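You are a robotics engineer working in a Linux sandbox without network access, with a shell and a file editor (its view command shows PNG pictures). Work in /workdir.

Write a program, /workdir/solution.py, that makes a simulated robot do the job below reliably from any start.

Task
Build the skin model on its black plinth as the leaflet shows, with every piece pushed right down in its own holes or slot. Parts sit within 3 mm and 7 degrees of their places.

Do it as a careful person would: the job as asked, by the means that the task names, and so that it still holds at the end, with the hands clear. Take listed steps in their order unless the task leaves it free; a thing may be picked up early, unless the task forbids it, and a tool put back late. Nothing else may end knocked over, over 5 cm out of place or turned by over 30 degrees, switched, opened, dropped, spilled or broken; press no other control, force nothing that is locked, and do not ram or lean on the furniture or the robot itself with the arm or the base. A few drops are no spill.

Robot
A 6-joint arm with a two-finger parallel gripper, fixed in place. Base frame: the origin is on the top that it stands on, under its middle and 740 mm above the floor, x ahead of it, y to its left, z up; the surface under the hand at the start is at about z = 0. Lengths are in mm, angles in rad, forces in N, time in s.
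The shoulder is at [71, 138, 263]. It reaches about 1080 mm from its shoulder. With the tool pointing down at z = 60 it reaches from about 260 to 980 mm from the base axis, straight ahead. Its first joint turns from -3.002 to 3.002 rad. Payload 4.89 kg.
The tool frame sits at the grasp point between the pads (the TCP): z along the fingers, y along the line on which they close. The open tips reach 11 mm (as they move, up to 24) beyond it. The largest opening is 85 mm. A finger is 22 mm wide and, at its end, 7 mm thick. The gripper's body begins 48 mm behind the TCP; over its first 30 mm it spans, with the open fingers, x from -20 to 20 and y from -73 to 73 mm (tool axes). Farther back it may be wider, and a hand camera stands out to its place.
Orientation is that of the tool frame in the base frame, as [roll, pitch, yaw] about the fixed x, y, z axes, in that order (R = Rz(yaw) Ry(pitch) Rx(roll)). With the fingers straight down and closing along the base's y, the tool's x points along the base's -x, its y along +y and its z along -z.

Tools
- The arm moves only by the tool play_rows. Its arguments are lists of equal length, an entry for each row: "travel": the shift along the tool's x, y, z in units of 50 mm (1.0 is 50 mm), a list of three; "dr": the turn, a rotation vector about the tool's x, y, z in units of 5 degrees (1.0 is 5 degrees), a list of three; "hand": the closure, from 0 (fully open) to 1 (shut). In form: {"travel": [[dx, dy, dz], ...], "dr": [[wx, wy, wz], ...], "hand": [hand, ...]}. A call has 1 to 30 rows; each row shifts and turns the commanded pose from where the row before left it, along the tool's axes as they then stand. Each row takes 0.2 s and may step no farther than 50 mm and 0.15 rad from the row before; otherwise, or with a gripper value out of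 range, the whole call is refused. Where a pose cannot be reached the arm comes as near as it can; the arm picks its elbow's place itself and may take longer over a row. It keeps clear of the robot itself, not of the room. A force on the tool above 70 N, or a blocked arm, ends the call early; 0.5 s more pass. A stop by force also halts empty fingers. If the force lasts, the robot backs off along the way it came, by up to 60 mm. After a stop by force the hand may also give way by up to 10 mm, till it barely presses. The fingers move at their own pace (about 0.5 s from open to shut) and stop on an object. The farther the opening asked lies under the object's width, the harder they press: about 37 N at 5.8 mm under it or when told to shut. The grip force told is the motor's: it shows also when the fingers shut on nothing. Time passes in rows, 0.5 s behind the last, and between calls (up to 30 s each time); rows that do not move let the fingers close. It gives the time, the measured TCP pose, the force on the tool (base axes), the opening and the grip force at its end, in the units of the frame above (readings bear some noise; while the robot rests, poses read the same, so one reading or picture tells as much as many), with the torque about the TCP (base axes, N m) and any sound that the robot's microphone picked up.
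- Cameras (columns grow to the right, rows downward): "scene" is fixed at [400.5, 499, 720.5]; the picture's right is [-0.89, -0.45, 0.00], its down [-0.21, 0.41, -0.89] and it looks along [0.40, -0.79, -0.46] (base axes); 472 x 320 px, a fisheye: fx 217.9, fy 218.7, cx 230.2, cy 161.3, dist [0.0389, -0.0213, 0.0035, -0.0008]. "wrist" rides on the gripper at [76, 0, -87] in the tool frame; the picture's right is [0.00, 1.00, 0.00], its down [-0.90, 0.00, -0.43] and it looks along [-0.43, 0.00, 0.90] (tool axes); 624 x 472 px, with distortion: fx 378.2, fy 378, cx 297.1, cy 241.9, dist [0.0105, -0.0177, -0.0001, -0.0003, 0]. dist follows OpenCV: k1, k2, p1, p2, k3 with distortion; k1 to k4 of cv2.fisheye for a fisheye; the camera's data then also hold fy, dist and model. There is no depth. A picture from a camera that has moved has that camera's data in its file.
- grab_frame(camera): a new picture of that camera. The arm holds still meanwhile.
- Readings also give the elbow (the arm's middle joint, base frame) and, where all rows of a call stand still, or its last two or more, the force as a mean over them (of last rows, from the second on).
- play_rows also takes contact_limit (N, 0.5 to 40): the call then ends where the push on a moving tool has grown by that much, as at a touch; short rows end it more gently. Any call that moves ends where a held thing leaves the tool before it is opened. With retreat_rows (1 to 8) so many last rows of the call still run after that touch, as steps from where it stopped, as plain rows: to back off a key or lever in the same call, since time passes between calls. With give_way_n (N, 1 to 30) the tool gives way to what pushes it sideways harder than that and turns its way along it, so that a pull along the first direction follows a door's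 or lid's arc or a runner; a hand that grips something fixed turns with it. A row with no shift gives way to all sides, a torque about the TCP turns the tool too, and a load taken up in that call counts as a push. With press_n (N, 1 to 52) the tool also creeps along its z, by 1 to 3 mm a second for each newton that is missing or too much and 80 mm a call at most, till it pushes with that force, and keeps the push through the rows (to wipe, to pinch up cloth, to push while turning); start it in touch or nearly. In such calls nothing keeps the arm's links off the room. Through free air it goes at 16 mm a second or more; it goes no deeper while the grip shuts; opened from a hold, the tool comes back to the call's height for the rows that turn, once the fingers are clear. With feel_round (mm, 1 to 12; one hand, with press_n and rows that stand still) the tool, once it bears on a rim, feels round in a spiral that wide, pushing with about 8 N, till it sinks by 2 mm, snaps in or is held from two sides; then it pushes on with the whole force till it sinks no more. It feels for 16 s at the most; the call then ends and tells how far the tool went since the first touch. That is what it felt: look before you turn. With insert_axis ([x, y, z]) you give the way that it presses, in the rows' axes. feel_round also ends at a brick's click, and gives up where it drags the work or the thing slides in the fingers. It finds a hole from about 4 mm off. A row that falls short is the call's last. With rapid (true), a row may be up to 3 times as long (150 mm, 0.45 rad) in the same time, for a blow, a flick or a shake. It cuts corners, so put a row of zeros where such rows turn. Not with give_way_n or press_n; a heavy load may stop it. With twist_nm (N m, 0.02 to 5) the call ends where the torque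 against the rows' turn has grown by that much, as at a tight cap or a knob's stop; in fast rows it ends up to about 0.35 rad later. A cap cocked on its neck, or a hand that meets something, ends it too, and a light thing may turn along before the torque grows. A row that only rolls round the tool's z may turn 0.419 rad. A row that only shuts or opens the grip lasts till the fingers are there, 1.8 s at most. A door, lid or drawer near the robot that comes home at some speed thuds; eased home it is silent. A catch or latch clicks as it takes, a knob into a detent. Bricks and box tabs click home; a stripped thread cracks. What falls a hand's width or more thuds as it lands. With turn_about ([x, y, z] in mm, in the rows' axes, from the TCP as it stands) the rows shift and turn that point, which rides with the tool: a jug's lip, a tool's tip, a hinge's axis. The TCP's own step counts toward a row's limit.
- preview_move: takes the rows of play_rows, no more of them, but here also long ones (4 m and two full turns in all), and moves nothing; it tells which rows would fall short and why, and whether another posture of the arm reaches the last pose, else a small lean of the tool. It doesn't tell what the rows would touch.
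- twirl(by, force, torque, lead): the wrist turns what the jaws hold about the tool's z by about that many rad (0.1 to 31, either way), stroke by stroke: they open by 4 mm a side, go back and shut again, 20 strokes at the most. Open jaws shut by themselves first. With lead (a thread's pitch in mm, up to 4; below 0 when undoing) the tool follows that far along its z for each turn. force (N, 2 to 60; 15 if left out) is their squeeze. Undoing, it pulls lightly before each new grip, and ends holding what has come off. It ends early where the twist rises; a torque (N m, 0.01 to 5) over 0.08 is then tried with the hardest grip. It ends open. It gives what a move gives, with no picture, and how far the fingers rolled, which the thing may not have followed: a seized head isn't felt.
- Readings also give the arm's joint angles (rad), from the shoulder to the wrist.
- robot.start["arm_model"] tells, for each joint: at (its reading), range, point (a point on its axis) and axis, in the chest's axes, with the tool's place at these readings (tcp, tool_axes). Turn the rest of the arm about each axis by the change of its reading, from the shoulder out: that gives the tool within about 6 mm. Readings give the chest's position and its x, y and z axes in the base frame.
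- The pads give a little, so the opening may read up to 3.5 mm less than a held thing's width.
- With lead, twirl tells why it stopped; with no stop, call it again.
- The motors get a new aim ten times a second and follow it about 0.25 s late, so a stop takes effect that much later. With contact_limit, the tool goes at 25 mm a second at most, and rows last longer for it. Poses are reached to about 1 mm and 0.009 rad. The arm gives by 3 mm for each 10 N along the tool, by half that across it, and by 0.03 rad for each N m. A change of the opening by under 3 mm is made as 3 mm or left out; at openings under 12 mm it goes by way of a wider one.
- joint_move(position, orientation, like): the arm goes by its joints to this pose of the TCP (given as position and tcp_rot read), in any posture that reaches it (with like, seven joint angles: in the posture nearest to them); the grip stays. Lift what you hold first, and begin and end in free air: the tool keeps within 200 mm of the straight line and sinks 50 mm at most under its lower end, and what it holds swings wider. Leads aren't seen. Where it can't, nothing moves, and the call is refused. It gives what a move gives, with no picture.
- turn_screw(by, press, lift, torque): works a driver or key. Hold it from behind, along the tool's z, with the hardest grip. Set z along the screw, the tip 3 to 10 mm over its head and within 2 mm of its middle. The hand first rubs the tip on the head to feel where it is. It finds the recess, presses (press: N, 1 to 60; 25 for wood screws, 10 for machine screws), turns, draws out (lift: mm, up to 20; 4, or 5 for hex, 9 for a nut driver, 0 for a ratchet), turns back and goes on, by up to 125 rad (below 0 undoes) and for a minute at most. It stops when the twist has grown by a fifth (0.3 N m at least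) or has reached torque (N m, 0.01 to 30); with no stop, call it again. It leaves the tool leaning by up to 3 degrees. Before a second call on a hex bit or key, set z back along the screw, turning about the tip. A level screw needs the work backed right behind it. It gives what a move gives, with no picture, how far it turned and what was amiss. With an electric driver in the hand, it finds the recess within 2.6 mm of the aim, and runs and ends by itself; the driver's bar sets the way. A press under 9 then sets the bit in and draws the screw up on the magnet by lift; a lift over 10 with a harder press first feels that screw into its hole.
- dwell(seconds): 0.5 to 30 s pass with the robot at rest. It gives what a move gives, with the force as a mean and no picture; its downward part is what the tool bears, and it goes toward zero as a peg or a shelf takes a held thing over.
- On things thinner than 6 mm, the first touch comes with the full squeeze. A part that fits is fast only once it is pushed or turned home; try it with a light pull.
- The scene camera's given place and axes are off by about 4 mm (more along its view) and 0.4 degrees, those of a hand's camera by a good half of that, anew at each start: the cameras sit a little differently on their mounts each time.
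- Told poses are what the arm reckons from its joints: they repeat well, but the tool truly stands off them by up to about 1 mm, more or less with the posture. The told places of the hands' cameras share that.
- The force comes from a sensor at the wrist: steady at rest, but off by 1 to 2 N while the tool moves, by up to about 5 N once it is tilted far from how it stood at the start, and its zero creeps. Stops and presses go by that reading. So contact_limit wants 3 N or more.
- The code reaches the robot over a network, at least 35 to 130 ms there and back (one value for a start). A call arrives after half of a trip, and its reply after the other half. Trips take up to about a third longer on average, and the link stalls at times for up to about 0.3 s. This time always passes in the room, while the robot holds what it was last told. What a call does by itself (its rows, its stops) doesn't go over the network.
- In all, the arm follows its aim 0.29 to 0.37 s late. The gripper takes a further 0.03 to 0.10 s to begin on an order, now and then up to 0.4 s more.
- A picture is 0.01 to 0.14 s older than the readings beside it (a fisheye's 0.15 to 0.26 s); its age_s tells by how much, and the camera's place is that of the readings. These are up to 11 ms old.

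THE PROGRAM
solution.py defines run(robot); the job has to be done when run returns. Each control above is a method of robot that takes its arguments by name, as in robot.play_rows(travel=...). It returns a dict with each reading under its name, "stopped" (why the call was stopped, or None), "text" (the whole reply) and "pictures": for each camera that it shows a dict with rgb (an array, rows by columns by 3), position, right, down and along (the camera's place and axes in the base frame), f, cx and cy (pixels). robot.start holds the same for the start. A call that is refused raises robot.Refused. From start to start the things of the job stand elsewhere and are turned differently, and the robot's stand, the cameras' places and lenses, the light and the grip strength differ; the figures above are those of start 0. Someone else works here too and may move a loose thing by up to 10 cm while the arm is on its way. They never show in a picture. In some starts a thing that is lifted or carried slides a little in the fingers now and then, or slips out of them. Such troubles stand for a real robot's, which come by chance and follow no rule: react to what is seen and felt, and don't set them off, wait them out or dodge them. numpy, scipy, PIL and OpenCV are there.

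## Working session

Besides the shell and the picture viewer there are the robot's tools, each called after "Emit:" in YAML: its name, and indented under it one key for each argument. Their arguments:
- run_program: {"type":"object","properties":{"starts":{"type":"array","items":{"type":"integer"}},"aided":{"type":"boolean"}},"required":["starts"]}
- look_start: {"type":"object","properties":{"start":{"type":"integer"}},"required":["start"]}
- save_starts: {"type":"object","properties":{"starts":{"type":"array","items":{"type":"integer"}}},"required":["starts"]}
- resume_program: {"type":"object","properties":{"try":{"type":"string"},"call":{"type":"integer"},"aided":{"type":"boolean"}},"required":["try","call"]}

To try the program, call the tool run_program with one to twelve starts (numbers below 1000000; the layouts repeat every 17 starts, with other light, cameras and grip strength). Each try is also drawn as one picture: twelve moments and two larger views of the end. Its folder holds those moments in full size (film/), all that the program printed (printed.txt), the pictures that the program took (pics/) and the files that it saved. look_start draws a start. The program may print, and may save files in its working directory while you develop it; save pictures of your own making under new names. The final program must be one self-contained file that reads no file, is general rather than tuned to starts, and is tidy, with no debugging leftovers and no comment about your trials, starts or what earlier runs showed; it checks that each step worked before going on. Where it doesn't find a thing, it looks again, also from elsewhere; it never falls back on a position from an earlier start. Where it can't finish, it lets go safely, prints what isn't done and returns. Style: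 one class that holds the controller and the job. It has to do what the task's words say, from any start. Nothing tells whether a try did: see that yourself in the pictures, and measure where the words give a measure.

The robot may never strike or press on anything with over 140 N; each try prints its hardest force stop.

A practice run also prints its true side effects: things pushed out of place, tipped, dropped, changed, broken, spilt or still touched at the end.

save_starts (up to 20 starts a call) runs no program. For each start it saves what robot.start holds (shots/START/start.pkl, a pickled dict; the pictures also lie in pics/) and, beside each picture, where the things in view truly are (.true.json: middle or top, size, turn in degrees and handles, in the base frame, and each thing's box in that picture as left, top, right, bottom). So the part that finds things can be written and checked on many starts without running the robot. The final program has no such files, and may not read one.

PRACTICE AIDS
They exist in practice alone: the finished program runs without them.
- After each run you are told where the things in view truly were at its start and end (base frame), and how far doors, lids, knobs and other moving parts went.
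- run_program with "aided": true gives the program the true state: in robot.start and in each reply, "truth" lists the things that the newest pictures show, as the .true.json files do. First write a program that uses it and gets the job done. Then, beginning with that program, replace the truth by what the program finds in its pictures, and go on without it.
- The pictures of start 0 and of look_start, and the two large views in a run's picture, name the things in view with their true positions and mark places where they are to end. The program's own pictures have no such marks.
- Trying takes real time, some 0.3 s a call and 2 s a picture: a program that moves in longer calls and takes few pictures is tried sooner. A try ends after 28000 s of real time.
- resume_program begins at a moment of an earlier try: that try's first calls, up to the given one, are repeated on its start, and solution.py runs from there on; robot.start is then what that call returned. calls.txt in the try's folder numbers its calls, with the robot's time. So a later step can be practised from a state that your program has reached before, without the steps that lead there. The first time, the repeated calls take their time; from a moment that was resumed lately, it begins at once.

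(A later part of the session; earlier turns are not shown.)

```bash
cd /workdir; cat src/e_planning.py
```

```text
# ---------------------------------------------------------------- planning
# A room holds the solids to keep clear of, the span that the base may turn in, the fingers' gap,
# and the points of the load in the tool frame.

TABLE = box(0, 0, -100, 0, 4000, 4000)
STAND = [box(0, -40, 66, 102, 310, 350), rod(0, 0, 0, 66, 125)]
COLUMN = rod(ROOT[0], ROOT[1], 100, 340, 80)
PLAY = 6.0
TRAVEL_HEIGHT = 150.0


def grasps_of(form):
    """Tool poses in a thing's own frame, with the width that each grips and its cost."""
    tools, widths, costs = [], [], []
    for style in form.grips:
        centres, radii = hand_spheres(style.width + 1)
        for (x, z), tilt, depth, shift in style.ways:
            axes = turn(Y, tilt) @ DOWN
            tip = np.array([x, 0, z]) + axes @ (shift, 0, depth)
            local = (style.contact - tip) @ axes
            touched = local[(np.abs(local[:, 0]) <= 10) & (local[:, 2] <= -1.2) & (local[:, 2] >= -34)]
            firmness = np.sqrt(touched.var(0).sum()) if len(touched) > 3 else 0.0
            tool = style.frame @ pose(tip - tip_reach(style.width) * axes[:, 2], axes)
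            if firmness > 1.1 and clearance(carry(tool, centres), radii, form.solids, 1.0).min() > 0:
                tools.append(tool)
                widths.append(style.width)
                costs.append(style.cost + 6 / firmness + (touched[:, 0].mean() / 8) ** 2)
    return Record(tools=np.array(tools), widths=np.array(widths, float), costs=np.array(costs))


def base_span(points, base):
    """The span round a base angle in which the shoulder's housing keeps clear of some points."""
    angles = np.linspace(JOINT_LOW[0], JOINT_HIGH[0], 191)
    local = (points - ROOT) @ Rotation.from_rotvec(angles[:, None] * Z).as_matrix()
    blocked = angles[clearance(local, 0, [SHOULDER]).min(1) < 7]
    free = np.setdiff1d(angles, blocked)
    inside = free[np.abs(free - base).argmin()]
    low, high = blocked[blocked < inside].max(initial=-np.pi), blocked[blocked > inside].min(initial=np.pi)
    return min(low, base - 0.01), max(high, base + 0.01)


def margins(tools, room):
    """Free distance round the finger tips, the rest of the hand with its load, and the arm's links."""
    joints, reached = joints_for(tools)
    reached &= (joints[:, 0] > room.span[0]) & (joints[:, 0] < room.span[1])
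    result = np.full((3, len(tools)), -np.inf)
    if reached.any():
        centres, radii = hand_spheres(room.gap)
        tips = centres[:, 2] > -22
        body, sizes = np.vstack([centres[~tips], room.load]), np.r_[radii[~tips], np.zeros(len(room.load))]
        tools, solids = tools[reached], room.solids + [COLUMN]
        result[:, reached] = [clearance(carry(tools, centres[tips]), radii[tips], solids, 16.0).min(-1),
                              clearance(carry(tools, body), sizes, solids, 20.0).min(-1),
                              clearance(*arm_at(joints[reached])[1:], room.solids, 30.0).min(-1)]
    return result


def shortfall(margin, least, wanted):
    """A cost that is zero where there is the wanted margin, one at the least, and infinite below."""
    return np.where(margin < least, np.inf, (np.maximum(wanted - margin, 0) / (wanted - least)) ** 2)


def lean_cost(tools):
    lean = angle_between(tools[..., :3, 2], -Z)
    return np.where(lean > 72, np.inf, (lean / 40) ** 2)


def strain(tools, room):
    """How awkward each tool pose is; infinite where it is out of reach or something is in the way."""
    joints = joints_for(tools)[0]
    tips, body, links = margins(tools, room)
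    spare = np.minimum(spare_travel(joints), 3 * np.minimum(joints[:, 0] - room.span[0], room.span[1] - joints[:, 0]))
    return (4 * shortfall(tips, 0.2, 3.5) + 4 * shortfall(body, 2, 14) + 4 * shortfall(links, 6, 30)
            + 2 * shortfall(spare, 0.04, 0.4))


def end_costs(tools, rises, room):
    """Cost of each tool pose as one end of a transfer, which the hand reaches and leaves vertically."""
    cost = lean_cost(tools) + (angle_between(tools[:, :3, :3] @ unit(CAMERA_PLACE - 30 * Z), Z) / 75) ** 4
    worst = np.zeros(len(tools))
    for rise in rises:
        left = np.isfinite(cost + worst)
        worst[left] = np.maximum(worst[left], strain(moved(tools[left], rise * Z), room))
    return cost + worst


def plan_transfer(form, grasps, source, target, room, limit=np.inf):
    """The best grasp, as a tool pose in the thing's frame for each end, to take it from source to target."""
    spins = np.array([flat(0, 0, 0, 360 * k / form.symmetry) for k in range(form.symmetry)])
    spun = spins @ grasps.tools[:, None]
    ends = [(source @ spun, (0, 20, 60)), (target @ spun, (0, form.entry / 2, form.entry + 25))]
    bound = grasps.costs + sum(lean_cost(tools).min(1) for tools, _ in ends)
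    best, batch = None, max(10, 240 // form.symmetry)
    for width in np.unique(grasps.widths):
        opened = Record(**vars(room) | {"gap": width + PLAY})
        order = [k for k in np.argsort(bound) if grasps.widths[k] == width]
        for first in range(0, len(order), batch):
            chosen, costs = np.array(order[first:first + batch]), []
            chosen = chosen[bound[chosen] < limit - 0.3]
            for tools, rises in ends:
                costs.append(end_costs(tools[chosen].reshape(-1, 4, 4), rises, opened).reshape(-1, form.symmetry))
                possible = np.isfinite(costs[-1]).any(1)
                chosen, costs = chosen[possible], [cost[possible] for cost in costs]
            totals = grasps.costs[chosen] + costs[0].min(1) + costs[1].min(1)
            if totals.min(initial=np.inf) < limit:
                k, limit = totals.argmin(), totals.min()
                best = Record(cost=limit, width=width, pick=spun[chosen[k], costs[0][k].argmin()],
                              place=spun[chosen[k], costs[1][k].argmin()])
    return best


def plan_delivery(form, grasps, source, target, room, limit=np.inf):
    """A transfer that ends at the target or, where the fingers would be in the way, a short drop above it."""
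    for drop in (0, 3, 6):
        plan = plan_transfer(form, grasps, source, moved(target, drop * Z), room, limit - drop)
        if plan:
            return Record(**vars(plan) | {"cost": plan.cost + drop, "drop": drop})
    return None


def leaning_axes(leans, turns):
    """Tool axes that point down or lean from that by some angles, each at some turns round the vertical."""
    tilts = [np.eye(3)] + [turn(turn(Z, yaw) @ X, lean) for lean in leans for yaw in range(0, 360, 45)]
    return np.array([tilt @ turn(Z, 360 * k / turns) @ DOWN for tilt in tilts for k in range(turns)])


def plan_drag(points, room):
    """The tool pose with the shut tips on top of a thing's points, and the shift that takes it into the open."""
    floor, ceiling = points[:, 2].min(), points[:, 2].max()
    walls = [solid for solid in room.solids if corners(solid)[:, 2].max() > floor + 4]
    lengths = np.arange(0, 51, 5)
    shifts = np.array([[turn(Z, yaw) @ X * length for length in lengths] for yaw in range(0, 360, 15)])
    gaps = clearance(points + shifts[:, :, None], 0, walls, 18.0).min(-1)
    passable = np.minimum.accumulate(gaps, 1) > min(gaps[0, 0], 0) - 1
    gains = np.where(passable & (lengths >= 15), gaps - lengths / 10, -np.inf)
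    shift = shifts[np.unravel_index(gains.argmax(), gains.shape)]
    axes = leaning_axes((15, 30), 12)
    tools = np.tile(np.eye(4), (len(axes), 1, 1))
    tools[:, :3, :3] = axes
    tools[:, :3, 3] = points[points[:, 2] > ceiling - 5].mean(0) - tip_reach(0) * axes[:, :, 2]
    tools[:, 2, 3] += ceiling - carry(tools, hand_spheres(0)[0])[..., 2].min(1) + 1
    shut = Record(**vars(room) | {"gap": 0})
    costs = end_costs(tools, (0, 30), shut) + end_costs(moved(tools, shift), (0, 30), shut)
    return (tools[costs.argmin()], shift) if np.isfinite(costs.min() - gains.max()) else (None, None)


def lowest_point(tool, room):
    centres, radii = hand_spheres(room.gap)
    return min(np.min(carry(tool, centres)[:, 2] - radii), carry(tool, room.load)[:, 2].min(initial=np.inf))


def path_margin(path, room):
    """The least free distance along a path of tool poses."""
    tools = np.array(path)
    if np.abs(np.diff(joints_for(tools)[0], axis=0)).max(initial=0) > 0.5:
        return -np.inf
    return margins(tools, room).min()


def way_up(start, height, room):
    """Poses from start up to where the hand and its load are above a height, and by how much the way is too tight."""
    rise = height - lowest_point(start, room)
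    if rise <= 0:
        return [start], 0.0
    wanted = min(path_margin([start], room) - 1, 8.0)
    pulls = [pull * unit((ROOT - start[:3, 3]) * (1, 1, 0)) for pull in (0, 30, 70, 130, -50)]
    steps = [0 * X] + [turn(Z, yaw) @ X * size for size in (45, 100) for yaw in range(0, 360, 45)]
    best, most = [start], -np.inf
    for step, pull in product(steps, pulls):
        corners_passed = [start, moved(start, step), moved(start, step + pull + rise * Z)]
        margin = path_margin([start] + paced(corners_passed, 15), room)
        if margin > most + 0.5:
            best, most = corners_passed, margin
        if margin >= wanted:
            break
    return best, max(wanted - most, 0.0) if most > min(wanted, 1.5) - 1 else np.inf


def plan_route(start, goal, room):
    """Legs, each a list of poses, that lead up from start, across by the joints and down to goal."""
    best, least = None, np.inf
    for height in TRAVEL_HEIGHT + np.array([0, 50, 120, 220]):
        (up, tight_up), (down, tight_down) = way_up(start, height, room), way_up(goal, height, room)
        first, last = joints_for(np.array([up[-1], down[-1]]))[0]
        count = int(np.max(np.abs(last - first) / (0.025, 0.025, 0.03, 0.045, 0.045, 0.065))) + 2
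        across = list(arm_at(np.linspace(first, last, count))[0])
        margin = path_margin(across, room)
        sag = height - 30 - min(lowest_point(tool, room) for tool in across[::5])
        tight = tight_up + tight_down + max(15 - margin, 0) + max(sag, 0) / 20
        if margin > 2 and tight < least:
            best, least = [[tool] for tool in up[1:]] + [across] + [[tool] for tool in down[-2::-1]], tight
        if least == 0:
            break
    return best


def plan_views(points, distance, slant, current, earlier, blockers, room):
    """Tool poses, best first, from which the wrist camera sees the points, unlike the earlier tool poses."""
    target = points.mean(0)
    axes = np.tile(leaning_axes((18, 36), 15), (4, 1, 1))
    ranges = np.repeat([1.0, 1.25, 1.6, 2.0], len(axes) // 4)
    sights = axes @ unit(np.array([-0.25, 0, 1]))
    eyes = target - sights * distance * ranges[:, None]
    tools = np.tile(np.eye(4), (len(axes), 1, 1))
    tools[:, :3, :3], tools[:, :3, 3] = axes, eyes - axes @ CAMERA_PLACE
    joints, usable = joints_for(tools)
    usable &= (tools[:, 2, 3] > 135) & (joints[:, 0] > room.span[0]) & (joints[:, 0] < room.span[1])
    tools, joints, sights, eyes, ranges = (a[usable] for a in (tools, joints, sights, eyes, ranges))
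    cost = 4 * (ranges - 1) + ((angle_between(sights, -Z) - slant) / 20) ** 2
    cost += np.abs(joints - joints_for(current[None])[0]) @ (0.4, 0.4, 0.4, 0.4, 0.4, 0.25)
    for tool in earlier:
        cost += 4 * np.exp(-(angle_between(sights, target - carry(tool, CAMERA_PLACE)) / 32) ** 2)
        cost += np.exp(-(angle_between(tools[:, :3, 0], tool[:3, 0]) / 45) ** 2)
    cost += 8 * (1 - in_sight(eyes[:, None], points[None, ::len(points) // 12 + 1], blockers).mean(1))
    order = np.argsort(cost)[:200]
    cost = cost[order] + 2 * strain(tools[order], room)
    return [tools[order[k]] for k in np.argsort(cost)[:6] if np.isfinite(cost[k])]
```

```bash
cd /workdir; sed -n 1,330p src/f_job.py
```

```text
# ---------------------------------------------------------------- the job

FIXTURES = ["parts tray", "plinth", "layer tray", "leaflet"]
LAYERS = ["fat layer", "dermis layer", "epidermis layer"]
SMALL = [name for name in SEATS if name not in LAYERS]
MATCH = 0.45


class SkinModelBuilder:
    """Drives the arm, keeps track of where everything is, and builds the model.

    A step that does not work out raises RuntimeError; the piece is then looked for and tried again.
    """

    def __init__(self, robot):
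        self.robot = robot
        self.shapes = catalogue()
        self.grasps = {name: grasps_of(form) for name, form in self.shapes.items() if form.grips}
        self.poses, self.since, self.lost, self.built = {}, {}, {}, []
        self.views, self.mount = [], np.eye(4)
        self.held, self.closure, self.leaflet_home = None, 0.0, None
        self.read(robot.start)
        self.aim = self.tool

    # ------------------------------------------------------------ what is where

    def solids(self, *without):
        return [solid for name, frame in self.poses.items() if name not in without
                for solid in solids_at(self.shapes[name], frame)]

    def span(self, leaflet):
        """The base angles that keep the shoulder off the leaflet, were it at this pose."""
        edge = skin(self.shapes["leaflet"].solids[0], 10.0)
        edge = edge[edge[:, 2] > ROOT[2] - 75]
        return base_span(carry(leaflet, edge), joints_for(self.tool[None])[0][0, 0])

    def room(self, *without):
        guarded = "leaflet" in self.poses
        load = carry(self.held.pose, self.shapes[self.held.name].points) if self.held else np.zeros((0, 3))
        return Record(solids=[TABLE] + STAND + self.solids(*without), gap=round(self.gap), load=load,
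                      span=self.span(self.poses["leaflet"]) if guarded else (-np.pi, np.pi))

    def seat(self, name):
        carrier, place = SEATS[name]
        return self.poses[carrier] @ pose(place)

    def middle(self, name):
        return carry(self.poses[name], self.shapes[name].middle)

    def set_pose(self, name, frame):
        """Notes a thing's pose; the plinth takes along what is built on it."""
        if name == "plinth" and self.built:
            change = frame @ inverse(self.poses[name])
            self.poses.update({piece: change @ self.poses[piece] for piece in self.built})
        self.poses[name] = frame

    def height_over_seat(self, name):
        """How far a piece stands proud of its seat; infinite if it is not in line with its holes."""
        form = self.shapes[name]
        miss = inverse(self.seat(name)) @ self.poses[name]
        shift, tilt = carry(miss, form.middle) - form.middle, angle_between(miss[:3, 2], Z)
        period = 360 / form.symmetry
        yaw = abs((heading(miss) + period / 2) % period - period / 2) if form.symmetry <= 2 else 0.0
        return shift[2] if np.linalg.norm(shift[:2]) < 3 and shift[2] > -5 and max(tilt, yaw) < 10 else np.inf

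    # ------------------------------------------------------------ moving

    def read(self, reply):
        self.tool = pose(reply["position"], Rotation.from_euler("xyz", reply["tcp_rot"]).as_matrix())
        self.gap = float(reply["finger_gap"])
        self.force = np.array(reply["contact_force"], float)

    def play(self, poses, **options):
        """Sends poses as rows. Gives whether they all ran."""
        for first in range(0, len(poses), 30):
            chunk = poses[first:first + 30]
            rows = [inverse(a) @ b for a, b in zip([self.aim] + chunk, chunk)]
            reply = self.robot.play_rows(travel=[(row[:3, 3] / 50).tolist() for row in rows],
                                         dr=[np.degrees(twist(np.eye(4), row) / 5).tolist() for row in rows],
                                         hand=[self.closure] * len(rows), **options)
            self.read(reply)
            astray = np.linalg.norm(chunk[-1][:3, 3] - self.tool[:3, 3]) > 8
            ran = not (reply["stopped"] or astray or np.linalg.norm(twist(self.tool, chunk[-1])) > 0.06)
            self.aim = chunk[-1] if ran else self.tool
            if self.held and self.closure == 1 and self.gap < 0.4 * self.held.gap:
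                self.note_drop()
            if not ran:
                return False
        return True

    def note_drop(self):
        name, self.held = self.held.name, None
        self.lost[name] = self.tool[:3, 3] * (1, 1, 0)
        raise RuntimeError(f"the {name} slipped out of the fingers")

    def move(self, legs, step=46.0, **options):
        """Follows legs of poses, with a short halt after each. Gives whether the arm got there."""
        poses = [self.aim]
        for leg in legs:
            steps = paced(poses[-1:] + leg, step)
            poses += steps + steps[-1:]
        ran = self.play(poses[1:], **options)
        if np.linalg.norm(self.aim[:3, 3] - self.tool[:3, 3]) > 1.8:
            self.aim = self.tool
        return ran

    def travel(self, goal):
        legs = plan_route(self.aim, goal, self.room())
        if legs is None:
            raise RuntimeError("there is no free way for the arm")
        if not self.move(legs):
            raise RuntimeError("the arm was stopped on its way")

    def settle(self, goal):
        """Goes straight to a nearby pose and trims off what the arm misses it by."""
        self.move([[goal]], 12.0)
        for _ in range(3):
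            shift, rotation = goal[:3, 3] - self.tool[:3, 3], twist(self.tool, goal)
            if np.linalg.norm(shift[:2]) < 0.55 and np.linalg.norm(rotation) < 0.009:
                break
            self.play([stepped(self.aim, 0.6 * shift, 0.6 * rotation, self.aim[:3, 3])] * 2)

    def rise(self, height):
        self.move([[moved(self.aim, height * Z)]], 14.0)

    def lower(self, height, limit=5.0):
        """Goes down to a height of the tool, or till something is touched. Gives the height left."""
        depth = max(self.tool[2, 3] - height, 0.5)
        self.play(paced([self.aim, moved(self.aim, -depth * Z)], 4.0), contact_limit=limit)
        return self.tool[2, 3] - height

    def press(self, force, shift=0 * X, **options):
        """Pushes straight down with a force, perhaps going sideways meanwhile, then eases off."""
        down = self.aim[:3, :3].T @ -Z
        rows = [self.aim] * 5 + paced([self.aim, moved(self.aim, shift)], 3.0)
        self.play(rows, press_n=force, insert_axis=down.tolist(), **options)
        self.aim = self.tool
        self.play([moved(self.aim, max(self.force[2], 0) / 2.6 * Z)] * 2)
        self.aim = self.tool

    def set_gap(self, gap):
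        self.closure = float(np.clip(1 - gap / OPEN, 0, 1))
        self.play([self.aim] * 2)

    # ------------------------------------------------------------ looking

    def snap(self):
        view = make_view(self.robot.grab_frame(camera="wrist")["pictures"]["wrist"], self.tool, self.gap, self.mount)
        if self.held:
            view.load = solids_at(self.shapes[self.held.name], self.tool @ self.held.pose)
        for old in self.views[:-8]:
            old.maps.clear()
        view.number = len(self.views)
        self.views.append(view)
        return view

    def look(self, points, distance, slant, count, without=()):
        """Takes pictures of some points from different sides."""
        views = []
        for _ in range(count):
            room = self.room()
            tools = plan_views(points, distance, slant, self.aim, [view.tool for view in views],
                               self.solids(*without), room)
            legs = next(filter(None, (plan_route(self.aim, tool, room) for tool in tools)), None)
            if legs and self.move(legs):
                views.append(self.snap())
        return views

    def best_views(self, name, count):
        """The nearest pictures that show a thing where it lies now."""
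        middle = self.middle(name)
        views = [view for view in self.views[self.since[name]:]
                 if np.all(np.abs(project(view, middle) - view.centre) < 0.9 * view.centre)]
        return sorted(views, key=lambda view: np.linalg.norm(view.camera[:3, 3] - middle))[:count]

    def blockers(self, name, frame):
        """The solids that may hide a thing at this pose."""
        if name != "plinth" or not self.built:
            return self.solids(name)
        change = frame @ inverse(self.poses[name])
        riding = [solid for piece in self.built for solid in solids_at(self.shapes[piece], change @ self.poses[piece])]
        return self.solids(name, *self.built) + riding

    def refit(self, name, frame, views, slack=2.0, reaches=(6, 4, 3, 2, 2)):
        """Fits a thing near a pose; slack is how far off that pose may be."""
        form, expected = self.shapes[name], frame
        if form.small:
            spread = (slack, slack, slack, 3 * slack, 3 * slack, 0.1 if form.symmetry > 2 else 3 * slack)
        elif name in LAYERS and name not in self.built:
            spread = (slack, slack, slack, slack / 2, slack / 2, slack / 2)
        else:
            spread = (slack, slack, 0.4, 0.05, 0.05, slack / 3)
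            expected = flat(*frame[:2, 3], self.seat(name)[2, 3] if name in LAYERS else 0.0, heading(frame))
        return fit(form, frame, views, self.blockers(name, frame), spread, reaches, frame[:3, :3], expected)

    def at_rest(self, name, result, views):
        """The same fit with the piece standing or lying squarely, where the pictures bear that out."""
        form, frame = self.shapes[name], result.pose
        tilt = angle_between(frame[:3, 2], Z)
        excess = min((tilt - rest for rest in RESTS.get(form.kind, ())), key=abs, default=90)
        if abs(excess) > (12 if form.small else 2):
            return result
        frame = stepped(frame, 0, unit(np.cross(frame[:3, 2], Z)) * np.radians(excess), carry(frame, form.middle))
        yaw = 0.1 if form.symmetry > 2 and abs(frame[2, 2]) > 0.9 else 3.0
        square = fit(form, frame, views, self.blockers(name, frame), (2, 2, 2, 0.03, 0.03, yaw), (4, 3, 2, 2))
        return square if square.match > result.match - 0.035 else result

    def oddness(self, name, frame):
        """By how much a piece at this pose would sink into things, float over them or be off balance."""
        form = self.shapes[name]
        points = carry(frame, form.points)
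        gaps = clearance(points, 0, [TABLE] + self.solids(name))
        if frame[2, 2] > 0.97 and points[:, 2].min() > 0:
            gaps = np.where(form.points[:, 2] <= form.entry, np.maximum(gaps, 0), gaps)
        support = cv2.convexHull(points[gaps < max(gaps.min(), 0) + 3, :2].astype(np.float32))
        overhang = -cv2.pointPolygonTest(support, carry(frame, form.middle)[:2].tolist(), True)
        return max(abs(gaps.min()) - 2, 0) + np.clip(overhang - 3, 0, 4) / 2

    def starts(self, name, views, centre, radius):
        """Rough poses at which a thing might be."""
        form = self.shapes[name]
        alike = [other for other in self.poses if other != name and self.shapes[other].colour in (form.colour, "hair")]
        covers = [carry(self.poses[other], self.shapes[other].points) for other in alike if form.small]
        if "leaflet" in self.poses and name != "leaflet":
            covers.append(carry(self.poses["leaflet"], self.shapes["leaflet"].outlines[0].points))
        floors = range(4, 116 if self.built else 40, 8) if form.small else (4, 14, 24) if name in LAYERS else (0,)
        places = spot(form, views, centre, radius, covers, floors, 2 if form.small else 5)
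        places = [place for score, place in places if score > max(0.12, 0.6 * places[0][0])]
        if not form.small:
            return [place @ flat(0, 0, 0, yaw) for place in places for yaw in (0, 180)]
        middles = [blob_middle(form, views, place[:3, 3], covers) for place in places]
        frames = [pose(middle - axes @ form.middle, axes) for middle in middles for axes in resting_axes(form)]
        if form.kind in ("hair", "tab") and "parts tray" in self.poses:
            racked = [self.poses["parts tray"] @ pose(p) for p in (HAIR_RACK if form.kind == "hair" else TAB_RACK)]
            frames += [frame for frame in racked
                       if all(np.linalg.norm(frame[:3, 3] - self.poses[other][:3, 3]) > 12 for other in alike)]
        return frames

    def worth(self, name, result):
        oddness = self.oddness(name, result.pose) if name in SMALL else 0.0
        return result.match * result.seen / (result.seen + 20) - 0.03 * oddness

    def search(self, name, views, centre, radius):
        """Seeks a thing in the pictures, and notes its pose if it is found."""
        worth = partial(self.worth, name)
        rough = [self.refit(name, frame, views, 8.0, (11, 7, 4)) for frame in self.starts(name, views, centre, radius)]
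        fine = [self.refit(name, result.pose, views, 5.0) for result in sorted(rough, key=worth)[-6:]]
        best = max((self.at_rest(name, result, views) for result in fine), key=worth, default=None)
        if best is None or worth(best) < 0.36:
            return False
        self.set_pose(name, best.pose)
        self.since[name] = views[0].number
        self.lost.pop(name, None)
        return True

    def confirm(self, name, fresh, slack=2.0):
        """Refines a thing's pose with new pictures. Gives whether they show it there."""
        result, views = self.refit(name, self.poses[name], fresh, slack), fresh
        if result.seen < 10 or result.match < MATCH:
            return False
        if name != "plinth" and name not in self.built:
            both = fresh + [view for view in self.best_views(name, 4) if view.number < fresh[0].number][:3]
            joint = self.refit(name, self.poses[name], both, slack)
            if np.dot(joint.matches[:len(fresh)], joint.counts[:len(fresh)]) > 0.8 * result.match * result.seen:
                result, views = joint, both
            else:
                self.since[name] = fresh[0].number
        self.set_pose(name, self.at_rest(name, result, views).pose)
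        return True

    def find(self, name):
        """Seeks a thing anew: first round its last place, then farther and farther over the table."""
        known = name if name in self.poses else "parts tray" if name in SMALL else "plinth"
        centre = self.lost.get(name, self.middle(known) * (1, 1, 0))
        if not self.held:
            self.set_gap(OPEN)
        for offset in [0 * X] + [turn(Z, yaw) @ X * 280 for yaw in range(0, 360, 60)]:
            views = self.look((centre + offset + 20 * Z)[None], 380, 22, 3, [name])
            if views and self.search(name, views, centre + offset, 220):
                return
        raise RuntimeError(f"the {name} is nowhere to be seen")

    def locate(self, name, count=2):
        """Makes sure of a thing's pose from close by. Gives the pictures."""
        form = self.shapes[name]
        for _ in range(3):
            if name in self.poses and name not in self.lost:
                points = carry(self.poses[name], np.vstack([part.points for part in form.outlines]))
                views = self.look(points, 200 + 0.4 * form.size.max(), 38 if form.small else 25, count, [name])
                if views and self.confirm(name, views, 2.0 if name in SEATS else 4.0):
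                    return views
            self.find(name)
        raise RuntimeError(f"the {name} cannot be made out")

    def survey(self):
        """Finds the large things from high up, with the arm's base at rest till the leaflet is known."""
        base = np.degrees(joints_for(self.tool[None])[0][0, 0])
        centre = self.tool[:3, 3]
        self.rise(max(420 - centre[2], 1))
        for count, (yaw, lean) in enumerate(((70, 10), (0, 0), (-70, 10), (-120, 15), (-35, 30), (35, 30), (130, 15))):
            axes = turn(Z, base + yaw) @ turn(Y, -lean) @ DOWN
            self.travel(pose(turn(Z, base) @ (430, 138, 800) + HAND * axes[:, 2], axes))
            self.snap()
            if count >= 3 and all([name in self.poses or self.search(name, self.views, centre, 700) for name in FIXTURES]):
                return
        raise RuntimeError("the plinth, the trays and the leaflet are not all in sight")

    def calibrate(self, views, names):
        """Learns how the camera sits on the hand from pictures of the same things from several sides."""
        trust = 1 / np.r_[[2.5] * 3, [0.005] * 3]
        for reach in (8, 6, 4, 3, 2, 2, 2):
            blocks = [np.c_[np.diag(trust), np.zeros((6, 6 * len(names)))]]
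            values = [-trust * np.r_[self.mount[:3, 3], twist(np.eye(4), self.mount)]]
            for number, name in enumerate(names):
                form, frame = self.shapes[name], self.poses[name]
                rows, wanted = prior_equations(form, frame, level(frame), (9, 9, 3, 0.1, 0.1, 5), np.eye(3))
                equations = [(rows, np.zeros((6, 6)), wanted)]
                equations += [edge_equations(view, form, frame, self.solids(name), reach)[:3] for view in views]
                for by_shape, by_camera, wanted in equations:
                    blocks.append(np.c_[by_camera, np.kron(np.eye(len(names))[number], by_shape)])
                    values.append(wanted)
            steps = np.linalg.lstsq(np.vstack(blocks), np.concatenate(values), rcond=None)[0].reshape(-1, 6)
            self.mount = self.mount @ stepped(np.eye(4), steps[0, :3], steps[0, 3:], np.zeros(3))
            for name, step in zip(names, steps[1:]):
                self.poses[name] = stepped(self.poses[name], step[:3], step[3:], self.middle(name))
            for view in self.views:
                view.camera = view.told @ self.mount
        for view in self.views:
            view.maps.clear()
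        for name in FIXTURES:
```

```bash
cd /workdir; sed -n 330,620p src/f_job.py; cat trailer.py mkres.py mkdev.sh lg.sh
```

```text
        for name in FIXTURES:
            self.poses[name] = self.refit(name, self.poses[name], self.best_views(name, 5), 4.0).pose

    def study_layers(self, count):
        views = self.look(carry(self.poses["layer tray"], border(30, 160, 160)), 280, 25, count, LAYERS)
        for name in LAYERS:
            if name not in self.poses:
                self.search(name, views, self.middle("layer tray"), 220)
        self.calibrate(self.views, ["plinth"] + [name for name in LAYERS if name in self.poses])

    def study_small_pieces(self):
        tray = self.poses["parts tray"]
        views = self.look(carry(tray, border(20, 200, 200)), 400, 25, 4, ["parts tray"])
        self.confirm("parts tray", views)
        for name in SMALL[::-1]:
            self.search(name, views, self.middle("parts tray"), 300)

    # ------------------------------------------------------------ handling

    def widest_gap(self, tool, width, room):
        """The widest opening round a thing that leaves the fingers clear of its neighbours."""
        gaps = [width + extra for extra in (16, 12, 9)]
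        roomy = [gap for gap in gaps if margins(tool[None], Record(**vars(room) | {"gap": gap, "load": room.load[:0]})).min() > 2.5]
        return max(roomy, default=width + PLAY)

    def grasp(self, name, plan):
        """Closes the fingers on a thing with the planned grasp."""
        tool = self.poses[name] @ plan.pick
        self.set_gap(self.widest_gap(tool, plan.width, self.room(name)))
        self.travel(moved(tool, 45 * Z))
        if not self.confirm(name, [self.snap()]):
            raise RuntimeError(f"the {name} is no longer where it was")
        tool = self.poses[name] @ plan.pick
        self.settle(moved(tool, 30 * Z))
        opening, blocked = self.gap, self.lower(tool[2, 3]) > 2.0
        if not blocked:
            self.set_gap(0)
        if blocked or not 0.75 * plan.width - 2 < self.gap < plan.width + 3:
            self.set_gap(opening)
            self.rise(45)
            raise RuntimeError(f"the fingers missed the {name}")
        source = self.poses.pop(name)
        miss = inverse(self.tool) @ source @ plan.pick
        miss = pose(miss[:3, 3] * (1, 0, 1), turn(Y, np.degrees(twist(np.eye(4), miss)[1])))
        self.held = Record(name=name, pose=miss @ inverse(plan.pick), spin=plan.place @ inverse(plan.pick),
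                           gap=self.gap, width=plan.width)

    def lift(self):
        """Raises the held piece till it is free of what it stood on or in."""
        room, heights = self.room(), np.arange(8, 73, 4)
        gaps = [clearance(carry(moved(self.tool, height * Z), room.load), 0, room.solids, 10.0).min() for height in heights]
        self.rise(heights[np.argmax(gaps)])

    def tool_for(self, frame):
        """The tool pose that has the held piece at this pose."""
        return frame @ self.held.spin @ inverse(self.held.pose)

    def check_hold(self, view, doubt):
        """Sees whether the piece has slid in the fingers; in doubt, weaker signs of that will do."""
        form, frame, axes = self.shapes[self.held.name], view.tool @ self.held.pose, view.tool[:3, :3]
        view.load = []
        kept = fit(form, frame, [view], [], (0.5, 0.3, 0.4, 0.2, 0.4, 0.2), (5, 3, 2, 2), axes)
        slid = fit(form, frame, [view], [], (3, 0.3, 3, 0.2, 8, 0.2), (16, 10, 6, 4, 3, 2, 2), axes)
        if slid.match > max(kept.match + (0.15 if doubt else 0.5), 0.7):
            self.held.pose = inverse(view.tool) @ slid.pose
        view.load = solids_at(form, view.tool @ self.held.pose)

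    def release(self):
        name, frame = self.held.name, self.tool @ self.held.pose
        self.set_gap(self.widest_gap(self.tool, self.held.width, self.room()))
        self.held, self.poses[name], self.since[name] = None, frame, len(self.views)
        self.rise(45)

    def set_down(self, frame):
        """Lays the held piece down at a pose."""
        self.travel(moved(self.tool_for(frame), 25 * Z))
        self.check_hold(self.snap(), False)
        self.settle(moved(self.tool_for(frame), 10 * Z))
        self.lower(self.tool_for(frame)[2, 3] - 3, 3.5)
        self.release()

    def stow(self):
        """Lays the held piece in the layer tray, in whichever way its grasp allows."""
        room = Record(**vars(self.room()) | {"gap": self.held.width + PLAY, "load": np.zeros((0, 3))})
        places = [moved(place, drop * Z) for drop in (0, 6) for place in self.resting_places(self.held.name, 0)]
        costs = [end_costs(self.tool_for(place)[None], (0, 30), room)[0] for place in places]
        if not np.isfinite(min(costs, default=np.inf)):
            raise RuntimeError(f"there is no place to lay the {self.held.name}")
        self.set_down(places[np.argmin(costs)])

    def line_up(self, doubt):
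        """Hovers over the held piece's seat and sees where both are now. Gives the tool's pose at the seat."""
        name = self.held.name
        for again in (False, True):
            self.travel(moved(self.tool_for(self.seat(name)), (self.shapes[name].entry + 14) * Z))
            view = self.snap()
            self.check_hold(view, doubt)
            if self.confirm(SEATS[name][0], [view]) or again:
                return self.tool_for(self.seat(name))
            self.locate("plinth")

    def insert(self, drop):
        """Brings the held piece into its holes, pushes it down to within a drop of its seat and lets go."""
        name = self.held.name
        entry = self.shapes[name].entry - drop
        for count in range(3):
            goal = moved(self.line_up(count > 0), drop * Z)
            self.settle(moved(goal, (entry + 5) * Z))
            touched = self.lower(goal[2, 3] - 2, 14.0 if name in LAYERS else 6.0) - 2
            if touched > 4:
                self.press(12, feel_round=4)
            left = self.tool[2, 3] - goal[2, 3]
            if left < max(entry / 2, touched - 0.6 * entry):
                self.press(8 if drop else 20)
                self.release()
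                if name in LAYERS:
                    dragged = level(self.poses[name] @ pose(-np.array(SEATS[name][1])))
                    self.set_pose("plinth", moved(dragged, (self.poses["plinth"] - dragged)[2, 3] * Z))
                return
            self.rise(entry + 14 - left)
        raise RuntimeError(f"the {name} does not go into its place")

    def drag(self, name):
        """Pulls a piece that the fingers cannot get round into the open, with the shut tips on its top."""
        tool, shift = plan_drag(carry(self.poses[name], self.shapes[name].points), self.room(name))
        if tool is None:
            raise RuntimeError(f"the {name} cannot be reached where it lies")
        self.set_gap(0)
        self.travel(moved(tool, 20 * Z))
        self.lower(tool[2, 3] - 8, 3.5)
        self.press(6, shift)
        self.poses[name], self.since[name] = moved(self.poses[name], shift), len(self.views)
        self.rise(40)
        self.set_gap(OPEN)

    def resting_places(self, name, *more_tilts):
        """Roomy poses in the layer tray, one for each way round, in which a piece may be laid down."""
        form, tray = self.shapes[name], self.poses["layer tray"]
        others = self.solids(name, "layer tray") + solids_at(self.shapes["layer tray"], tray)[1:]
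        places = []
        for tilt, yaw in product(sorted({*RESTS[form.kind], *more_tilts} - {180}), range(0, 360, 45)):
            axes = turn(Z, yaw) @ turn(Y if form.kind in ("vessel", "layer") else X, tilt)
            foot = -axes @ form.middle * (1, 1, 0) + (4 - (form.points @ axes.T)[:, 2].min()) * Z
            frames = tray @ np.array([pose(foot + point, axes) for point in patch(0, 0, 0, 120, 160, 5, 3)])
            gaps = clearance(carry(frames, form.points), 0, others, 80.0).min(1)
            if gaps.max() > 5:
                places.append(frames[gaps.argmax()])
        return places

    def plan_move(self, name):
        """A grasp that takes a piece to its seat or else to the resting place, also given, that helps the most."""
        plan = partial(plan_delivery, self.shapes[name], self.grasps[name], room=self.room(name))
        best, rest, least = plan(self.poses[name], self.seat(name)), None, np.inf
        for place in [] if best else self.resting_places(name):
            first = plan(self.poses[name], place, limit=least - 3)
            if first:
                second = plan(place, self.seat(name), limit=least - first.cost)
                cost = first.cost + (second.cost if second else 50)
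                if cost < least:
                    best, rest, least = first, place, cost
        return best, rest

    def slide_leaflet(self, target):
        """Takes the leaflet by its top edge and slides it along the table, till it is seen at the target."""
        for _ in range(3):
            self.locate("leaflet")
            source = self.poses["leaflet"]
            shift = (target - source)[:3, 3] * (1, 1, 0)
            if np.linalg.norm(shift) < 8:
                return
            plan = plan_transfer(self.shapes["leaflet"], self.grasps["leaflet"], source, target, self.room("leaflet"))
            if plan is None:
                raise RuntimeError("the leaflet cannot be grasped")
            tool = source @ plan.pick
            self.set_gap(40)
            self.travel(tool @ pose(-50 * Z))
            if self.move([[tool]], 5.0, contact_limit=5):
                self.set_gap(0)
                self.move([[moved(self.aim, shift)]], 5.0, contact_limit=8)
                self.set_gap(40)
                self.poses["leaflet"], self.since["leaflet"] = self.tool @ inverse(plan.pick), len(self.views)
            self.move([[self.aim @ pose(-50 * Z)]], 15.0)

    def leaflet_aside(self):
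        """Where the leaflet should stand to let the shoulder pass, or None if it does so already."""
        frame, form = self.poses["leaflet"], self.shapes["leaflet"]
        if self.span(frame) == (-np.pi, np.pi):
            return None
        others = STAND + self.solids("leaflet")
        wanted = min(clearance(carry(frame, form.points), 0, others).min() - 1, 15)
        for size, yaw in product(range(10, 170, 10), (0, 180, 15, 165, -15, -165, 30, 150)):
            shift = frame[:3, :3] @ turn(Z, yaw) @ X
            way = np.array([moved(frame, shift * part) for part in np.linspace(0, size + 8, 8)])
            if (self.span(moved(frame, shift * size)) == (-np.pi, np.pi)
                    and clearance(carry(way, form.points), 0, others).min() > wanted):
                return way[-1]
        return None

    # ------------------------------------------------------------ building

    def attempt(self, step, *arguments):
        """Does a step. Gives whether it went through; a piece still in the hand afterwards is laid aside."""
        try:
            step(*arguments)
            return True
        except (RuntimeError, self.robot.Refused) as trouble:
            print(f"Trouble: {trouble}.")
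        if self.held and step != self.stow:
            self.attempt(self.stow)
        return False

    def advance(self, name):
        """Looks at a piece. Notes it as built if it is in its seat, and otherwise brings it nearer to that."""
        views = self.locate(name)
        if np.linalg.norm(self.poses[name][:3, 3] - self.seat(name)[:3, 3]) < 20:
            if not self.confirm(SEATS[name][0], views):
                self.locate("plinth")
        height = self.height_over_seat(name)
        if height < 2.5:
            self.built.append(name)
            return
        plan, rest = self.plan_move(name)
        if plan is None:
            self.drag(name)
            return
        self.grasp(name, plan)
        if height < self.shapes[name].entry - 4:
            self.press(40)
            self.release()
            return
        self.lift()
        if rest is None:
            self.insert(plan.drop)
        else:
            self.set_down(moved(rest, plan.drop * Z))

    def inspect(self):
        """Looks the model over; a piece that is not seen in its seat no longer counts as built."""
        views = self.look(carry(self.poses["plinth"], patch(0, 0, 70, 240, 90, 2, 4)), 300, 35, 3, ["plinth"] + self.built)
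        self.confirm("plinth", views, 4.0)
        self.built = [name for name in self.built if self.confirm(name, views) and self.height_over_seat(name) < 2.5]

    def assemble(self):
        for _ in range(2):
            for name in SEATS:
                for _ in range(10):
                    if name not in self.built and not self.held:
                        self.attempt(self.advance, name)
                if name not in self.built:
                    raise RuntimeError(f"the {name} could not be put in")
            self.inspect()

    def work(self):
        self.survey()
        self.study_layers(4)
        self.study_small_pieces()
        aside = self.leaflet_aside()
        if aside is not None:
            self.leaflet_home = self.poses["leaflet"]
            self.attempt(self.slide_leaflet, aside)
        self.study_layers(3)
        self.locate("plinth")
        self.assemble()

    def build(self):
        """Does the whole job, leaves the table in order and tells what is not done."""
        self.attempt(self.work)
        if self.held:
            self.attempt(self.lower, 0.0, 3.5)
            self.attempt(self.release)
        if self.leaflet_home is not None:
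            self.attempt(self.slide_leaflet, self.leaflet_home)
        self.attempt(self.park)
        missing = [name for name in SEATS if name not in self.built]
        print(f"Not done: {', '.join(missing)}." if missing else "The skin model is built.")

    def park(self):
        self.set_gap(OPEN)
        self.look(self.middle("plinth")[None], 400, 25, 1, ["plinth"] + self.built)


def run(robot):
    SkinModelBuilder(robot).build()


# ======== DEV
import pickle as _pk, time as _tm, traceback as _tb
np.set_printoptions(suppress=True,linewidth=200,precision=2)
_TT={}; _LOG=None; _T0=_tm.time(); _B=SkinModelBuilder; _R=[None]; _N0=[0]; _ST={}; _HOOK=[None]
def _log(*a):
    print(f"[{getattr(_R[0],'n',0)}]",*a,file=_LOG,flush=True)
def _d(T,form=None):
    p=T[:3,3] if form is None else carry(T,form.middle)
    return f"{np.round(p,1)} yaw {heading(T):.1f} tilt {angle_between(T[:3,2],Z):.1f}"
def _e(A,B):
    D=inverse(A)@B; return f"d{np.round(D[:3,3],2)} r{np.round(np.degrees(twist(np.eye(4),D)),2)}"
class _Rec:
    def __init__(s, robot):
        s.r=robot; s.start=robot.start; s.Refused=robot.Refused; s.k=0; s.f=open('calls00.pkl','wb'); _pk.dump(('start',{},robot.start),s.f); s.n=_N0[0]; s.last=robot.start; s.truth=None
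    def __getattr__(s,name):
        def call(**kw):
            s.n+=1; t=_tm.time()
            if s.f.tell()>25e6: s.k+=1; s.f=open(f'calls{s.k:02d}.pkl','wb')
            try: out=getattr(s.r,name)(**kw)
            except s.Refused as e:
                _pk.dump((name,kw,str(e)),s.f); raise
            _pk.dump((name,kw,out),s.f); s.f.flush(); _TT[name]=_TT.get(name,0)+_tm.time()-t
            if name=='grab_frame': s.truth=out.get('truth')
            if name=='play_rows':
                prev=s.last; s.last=out
                if 'short' in out['text'] or 'near as' in out['text']: _log('   TEXT',[l[:200] for l in out['text'].split('\n') if 'short' in l or 'near as' in l])
                if out['stopped'] or 'press_n' in kw: _log('   rows',{k:v for k,v in kw.items() if k not in('travel','dr','hand','insert_axis')},'z',out['position'][2],'F',out['contact_force'],'gap',out['finger_gap'],'|',(out['stopped'] or '')[11:50],np.round(np.array(out['position'])-prev['position'],1))
            return out
        return call
def _wrap(name,fmt):
    f=getattr(_B,name,None)
    if f is None: return
    def g(self,*a,**k):
        before=dict(self.poses); held=self.held and Record(**vars(self.held)); t=_tm.time()
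        out=f(self,*a,**k)
        try:
            m=fmt(self,a,out,before,held)
            if m is not None: _log(name,m,f'({_tm.time()-t:.0f}s)' if _tm.time()-t>3 else '')
        except Exception as e: _log(name,'fmt',repr(e))
        return out
    setattr(_B,name,g)
_fit=fit; _last=[]
def fit(*a,**k):
    r=_fit(*a,**k); _last.append(r); del _last[:-8]; return r
def _m(k=1): return ' '.join(f"m{np.round(r.matches,2)} n{np.array(r.counts,int)}" for r in _last[-k:])
_wrap('search',lambda s,a,o,b,h:f"{a[0]} {o} {_d(s.poses[a[0]],s.shapes[a[0]]) if o else ''} best {max([r.match for r in _last[-6:]],default=0):.2f}")
_wrap('calibrate',lambda s,a,o,b,h:_e(np.eye(4),s.mount))
_wrap('confirm',lambda s,a,o,b,h:f"{a[0]} {o} v{len(s.views)-1} {_d(s.poses[a[0]],s.shapes[a[0]])} {_e(b[a[0]],s.poses[a[0]])} {_m()}")
_wrap('check_hold',lambda s,a,o,b,h:f"{h.name} {_te(h.name,s.shapes[h.name],s.tool@h.pose)} -> {_te(h.name,s.shapes[h.name],s.tool@s.held.pose)} v{len(s.views)-1} gap {s.gap} foot(tool) {np.round(s.held.pose[:3,3]-h.pose[:3,3],2)} rot {np.round(np.degrees(twist(h.pose,s.held.pose)),2)} {_m(2)} slid {np.round((inverse(s.tool)@_last[-1].pose)[:3,3]-h.pose[:3,3],1)} {np.degrees(twist(h.pose,inverse(s.tool)@_last[-1].pose))[1]:.1f}")
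_wrap('settle',lambda s,a,o,b,h:f"{np.round(s.tool[:3,3]-a[0][:3,3],2)} {np.round(np.degrees(twist(a[0],s.tool)),2)}")
_wrap('lower',lambda s,a,o,b,h:f"left {o:.1f} F {s.force}")
_wrap('grasp',lambda s,a,o,b,h:f"{a[0]} gap {s.gap} lean {angle_between(s.tool[:3,2],-Z):.0f} cost {a[1].cost:.1f} tool {_d(a[1].pick)}")
_wrap('release',lambda s,a,o,b,h:f"{h.name} {_e(s.seat(h.name)@h.spin,s.poses[h.name])}")
def _tr(name,near):
    ts=[t for t in (_R[0].truth or []) if name.split()[-1] in t['name'] and (name.split()[-1] in('hair','ending','mole','vein','artery') or name.split()[0]==[w for w in t['name'].split() if w!='model'][0])]
    return min(ts,key=lambda t:np.linalg.norm(t['centre']-near)) if ts else None
def _te(name,form,T):
    m=carry(T,form.middle); t=_tr(name,m)
    return '' if t is None else f"ERR {np.round(m-t['centre'],1)} tilt {angle_between(T[:3,2],Z):.0f}/{t['tilt']}"
_wrap('height_over_seat',lambda s,a,o,b,h:f"{a[0]} {o:.1f} v{len(s.views)-1} mid {np.round(carry(inverse(s.seat(a[0]))@s.poses[a[0]],s.shapes[a[0]].middle)-s.shapes[a[0]].middle,1)} {_te(a[0],s.shapes[a[0]],s.poses[a[0]])} t={_R[0].last['time_s']} real {_tm.time()-_T0:.0f}")
_wrap('leaflet_aside',lambda s,a,o,b,h:f"span {np.round(s.span(s.poses['leaflet']),2)} {None if o is None else _e(s.poses['leaflet'],o)}")
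def print(*a,_p=print,**k):
    if 'file' not in k: _log('PRINT',*a)
    if 'file' in k or 'Trouble' not in a[0]: _p(*a,**k)
_att=_B.attempt
def _attempt(self,step,*a):
    if not self.held:
        _ST[_R[0].n]=dict(step=step.__name__+' '+' '.join(x for x in a if isinstance(x,str)),poses=dict(self.poses),mount=self.mount,built=list(self.built),lost=dict(self.lost),closure=self.closure,leaflet_home=self.leaflet_home); _pk.dump(_ST,open('states.pkl','wb'))
    return _att(self,step,*a)
_B.attempt=_attempt
def run(robot):
    global _LOG
    _LOG=open('dev.txt','w'); _R[0]=_Rec(robot); b=_B(_R[0])
    try: (_HOOK[0] or _B.build)(b)
    except Exception: _log(_tb.format_exc()); print(_tb.format_exc()[-400:])
    _log('END real',round(_tm.time()-_T0),'cpu',round(_tm.process_time()),{k:round(v) for k,v in _TT.items()},'robot',_R[0].last['time_s'],_tm.strftime('%H:%M:%S'))
    _pk.dump(dict(poses=b.poses,mount=b.mount,built=b.built),open('state.pkl','wb'))
    return b
# mkres.py run call|final codefile [n0] : solution.py that restores the builder's state and runs the code (b)
import sys,pickle,os,base64,numpy as np
run,call,code=sys.argv[1:4]
os.system('sh mkdev.sh >/dev/null')
st=pickle.load(open(f'runs/{run}/state.pkl','rb')) if call=='final' else pickle.load(open(f'runs/{run}/states.pkl','rb'))[int(call)]
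print(st.pop('step',''))
body=''.join('    '+l for l in open(code))
open('solution.py','a').write(f'''
import base64 as _b64
_N0[0]={sys.argv[4] if len(sys.argv)>4 else call}
def _hook(b):
    vars(b).update(_pk.loads(_b64.b64decode({base64.b64encode(pickle.dumps(st))!r}))); b.since=dict.fromkeys(b.poses,0)
{body}
_HOOK[0]=_hook
''')
cd /workdir; cat src/[a-z]_*.py > skin.py; cat skin.py trailer.py > solution.py; python3 -c "import solution" ; wc -l skin.py
# lg.sh run from to
awk -v a=$2 -v b=$3 '{n=substr($1,2)+0} n>=a && n<=b' runs/$1/dev.txt | sed -E 's/foot\(tool\).*m\[([0-9.]+)\] n\[[ 0-9]+\] m\[([0-9.]+)\] n\[[ 0-9]+\]/ k\1 s\2/; s/ +/ /g; s/the force on the tool//; s/ t=[0-9.]+ real.*//' | cut -c1-${4:-175}
```

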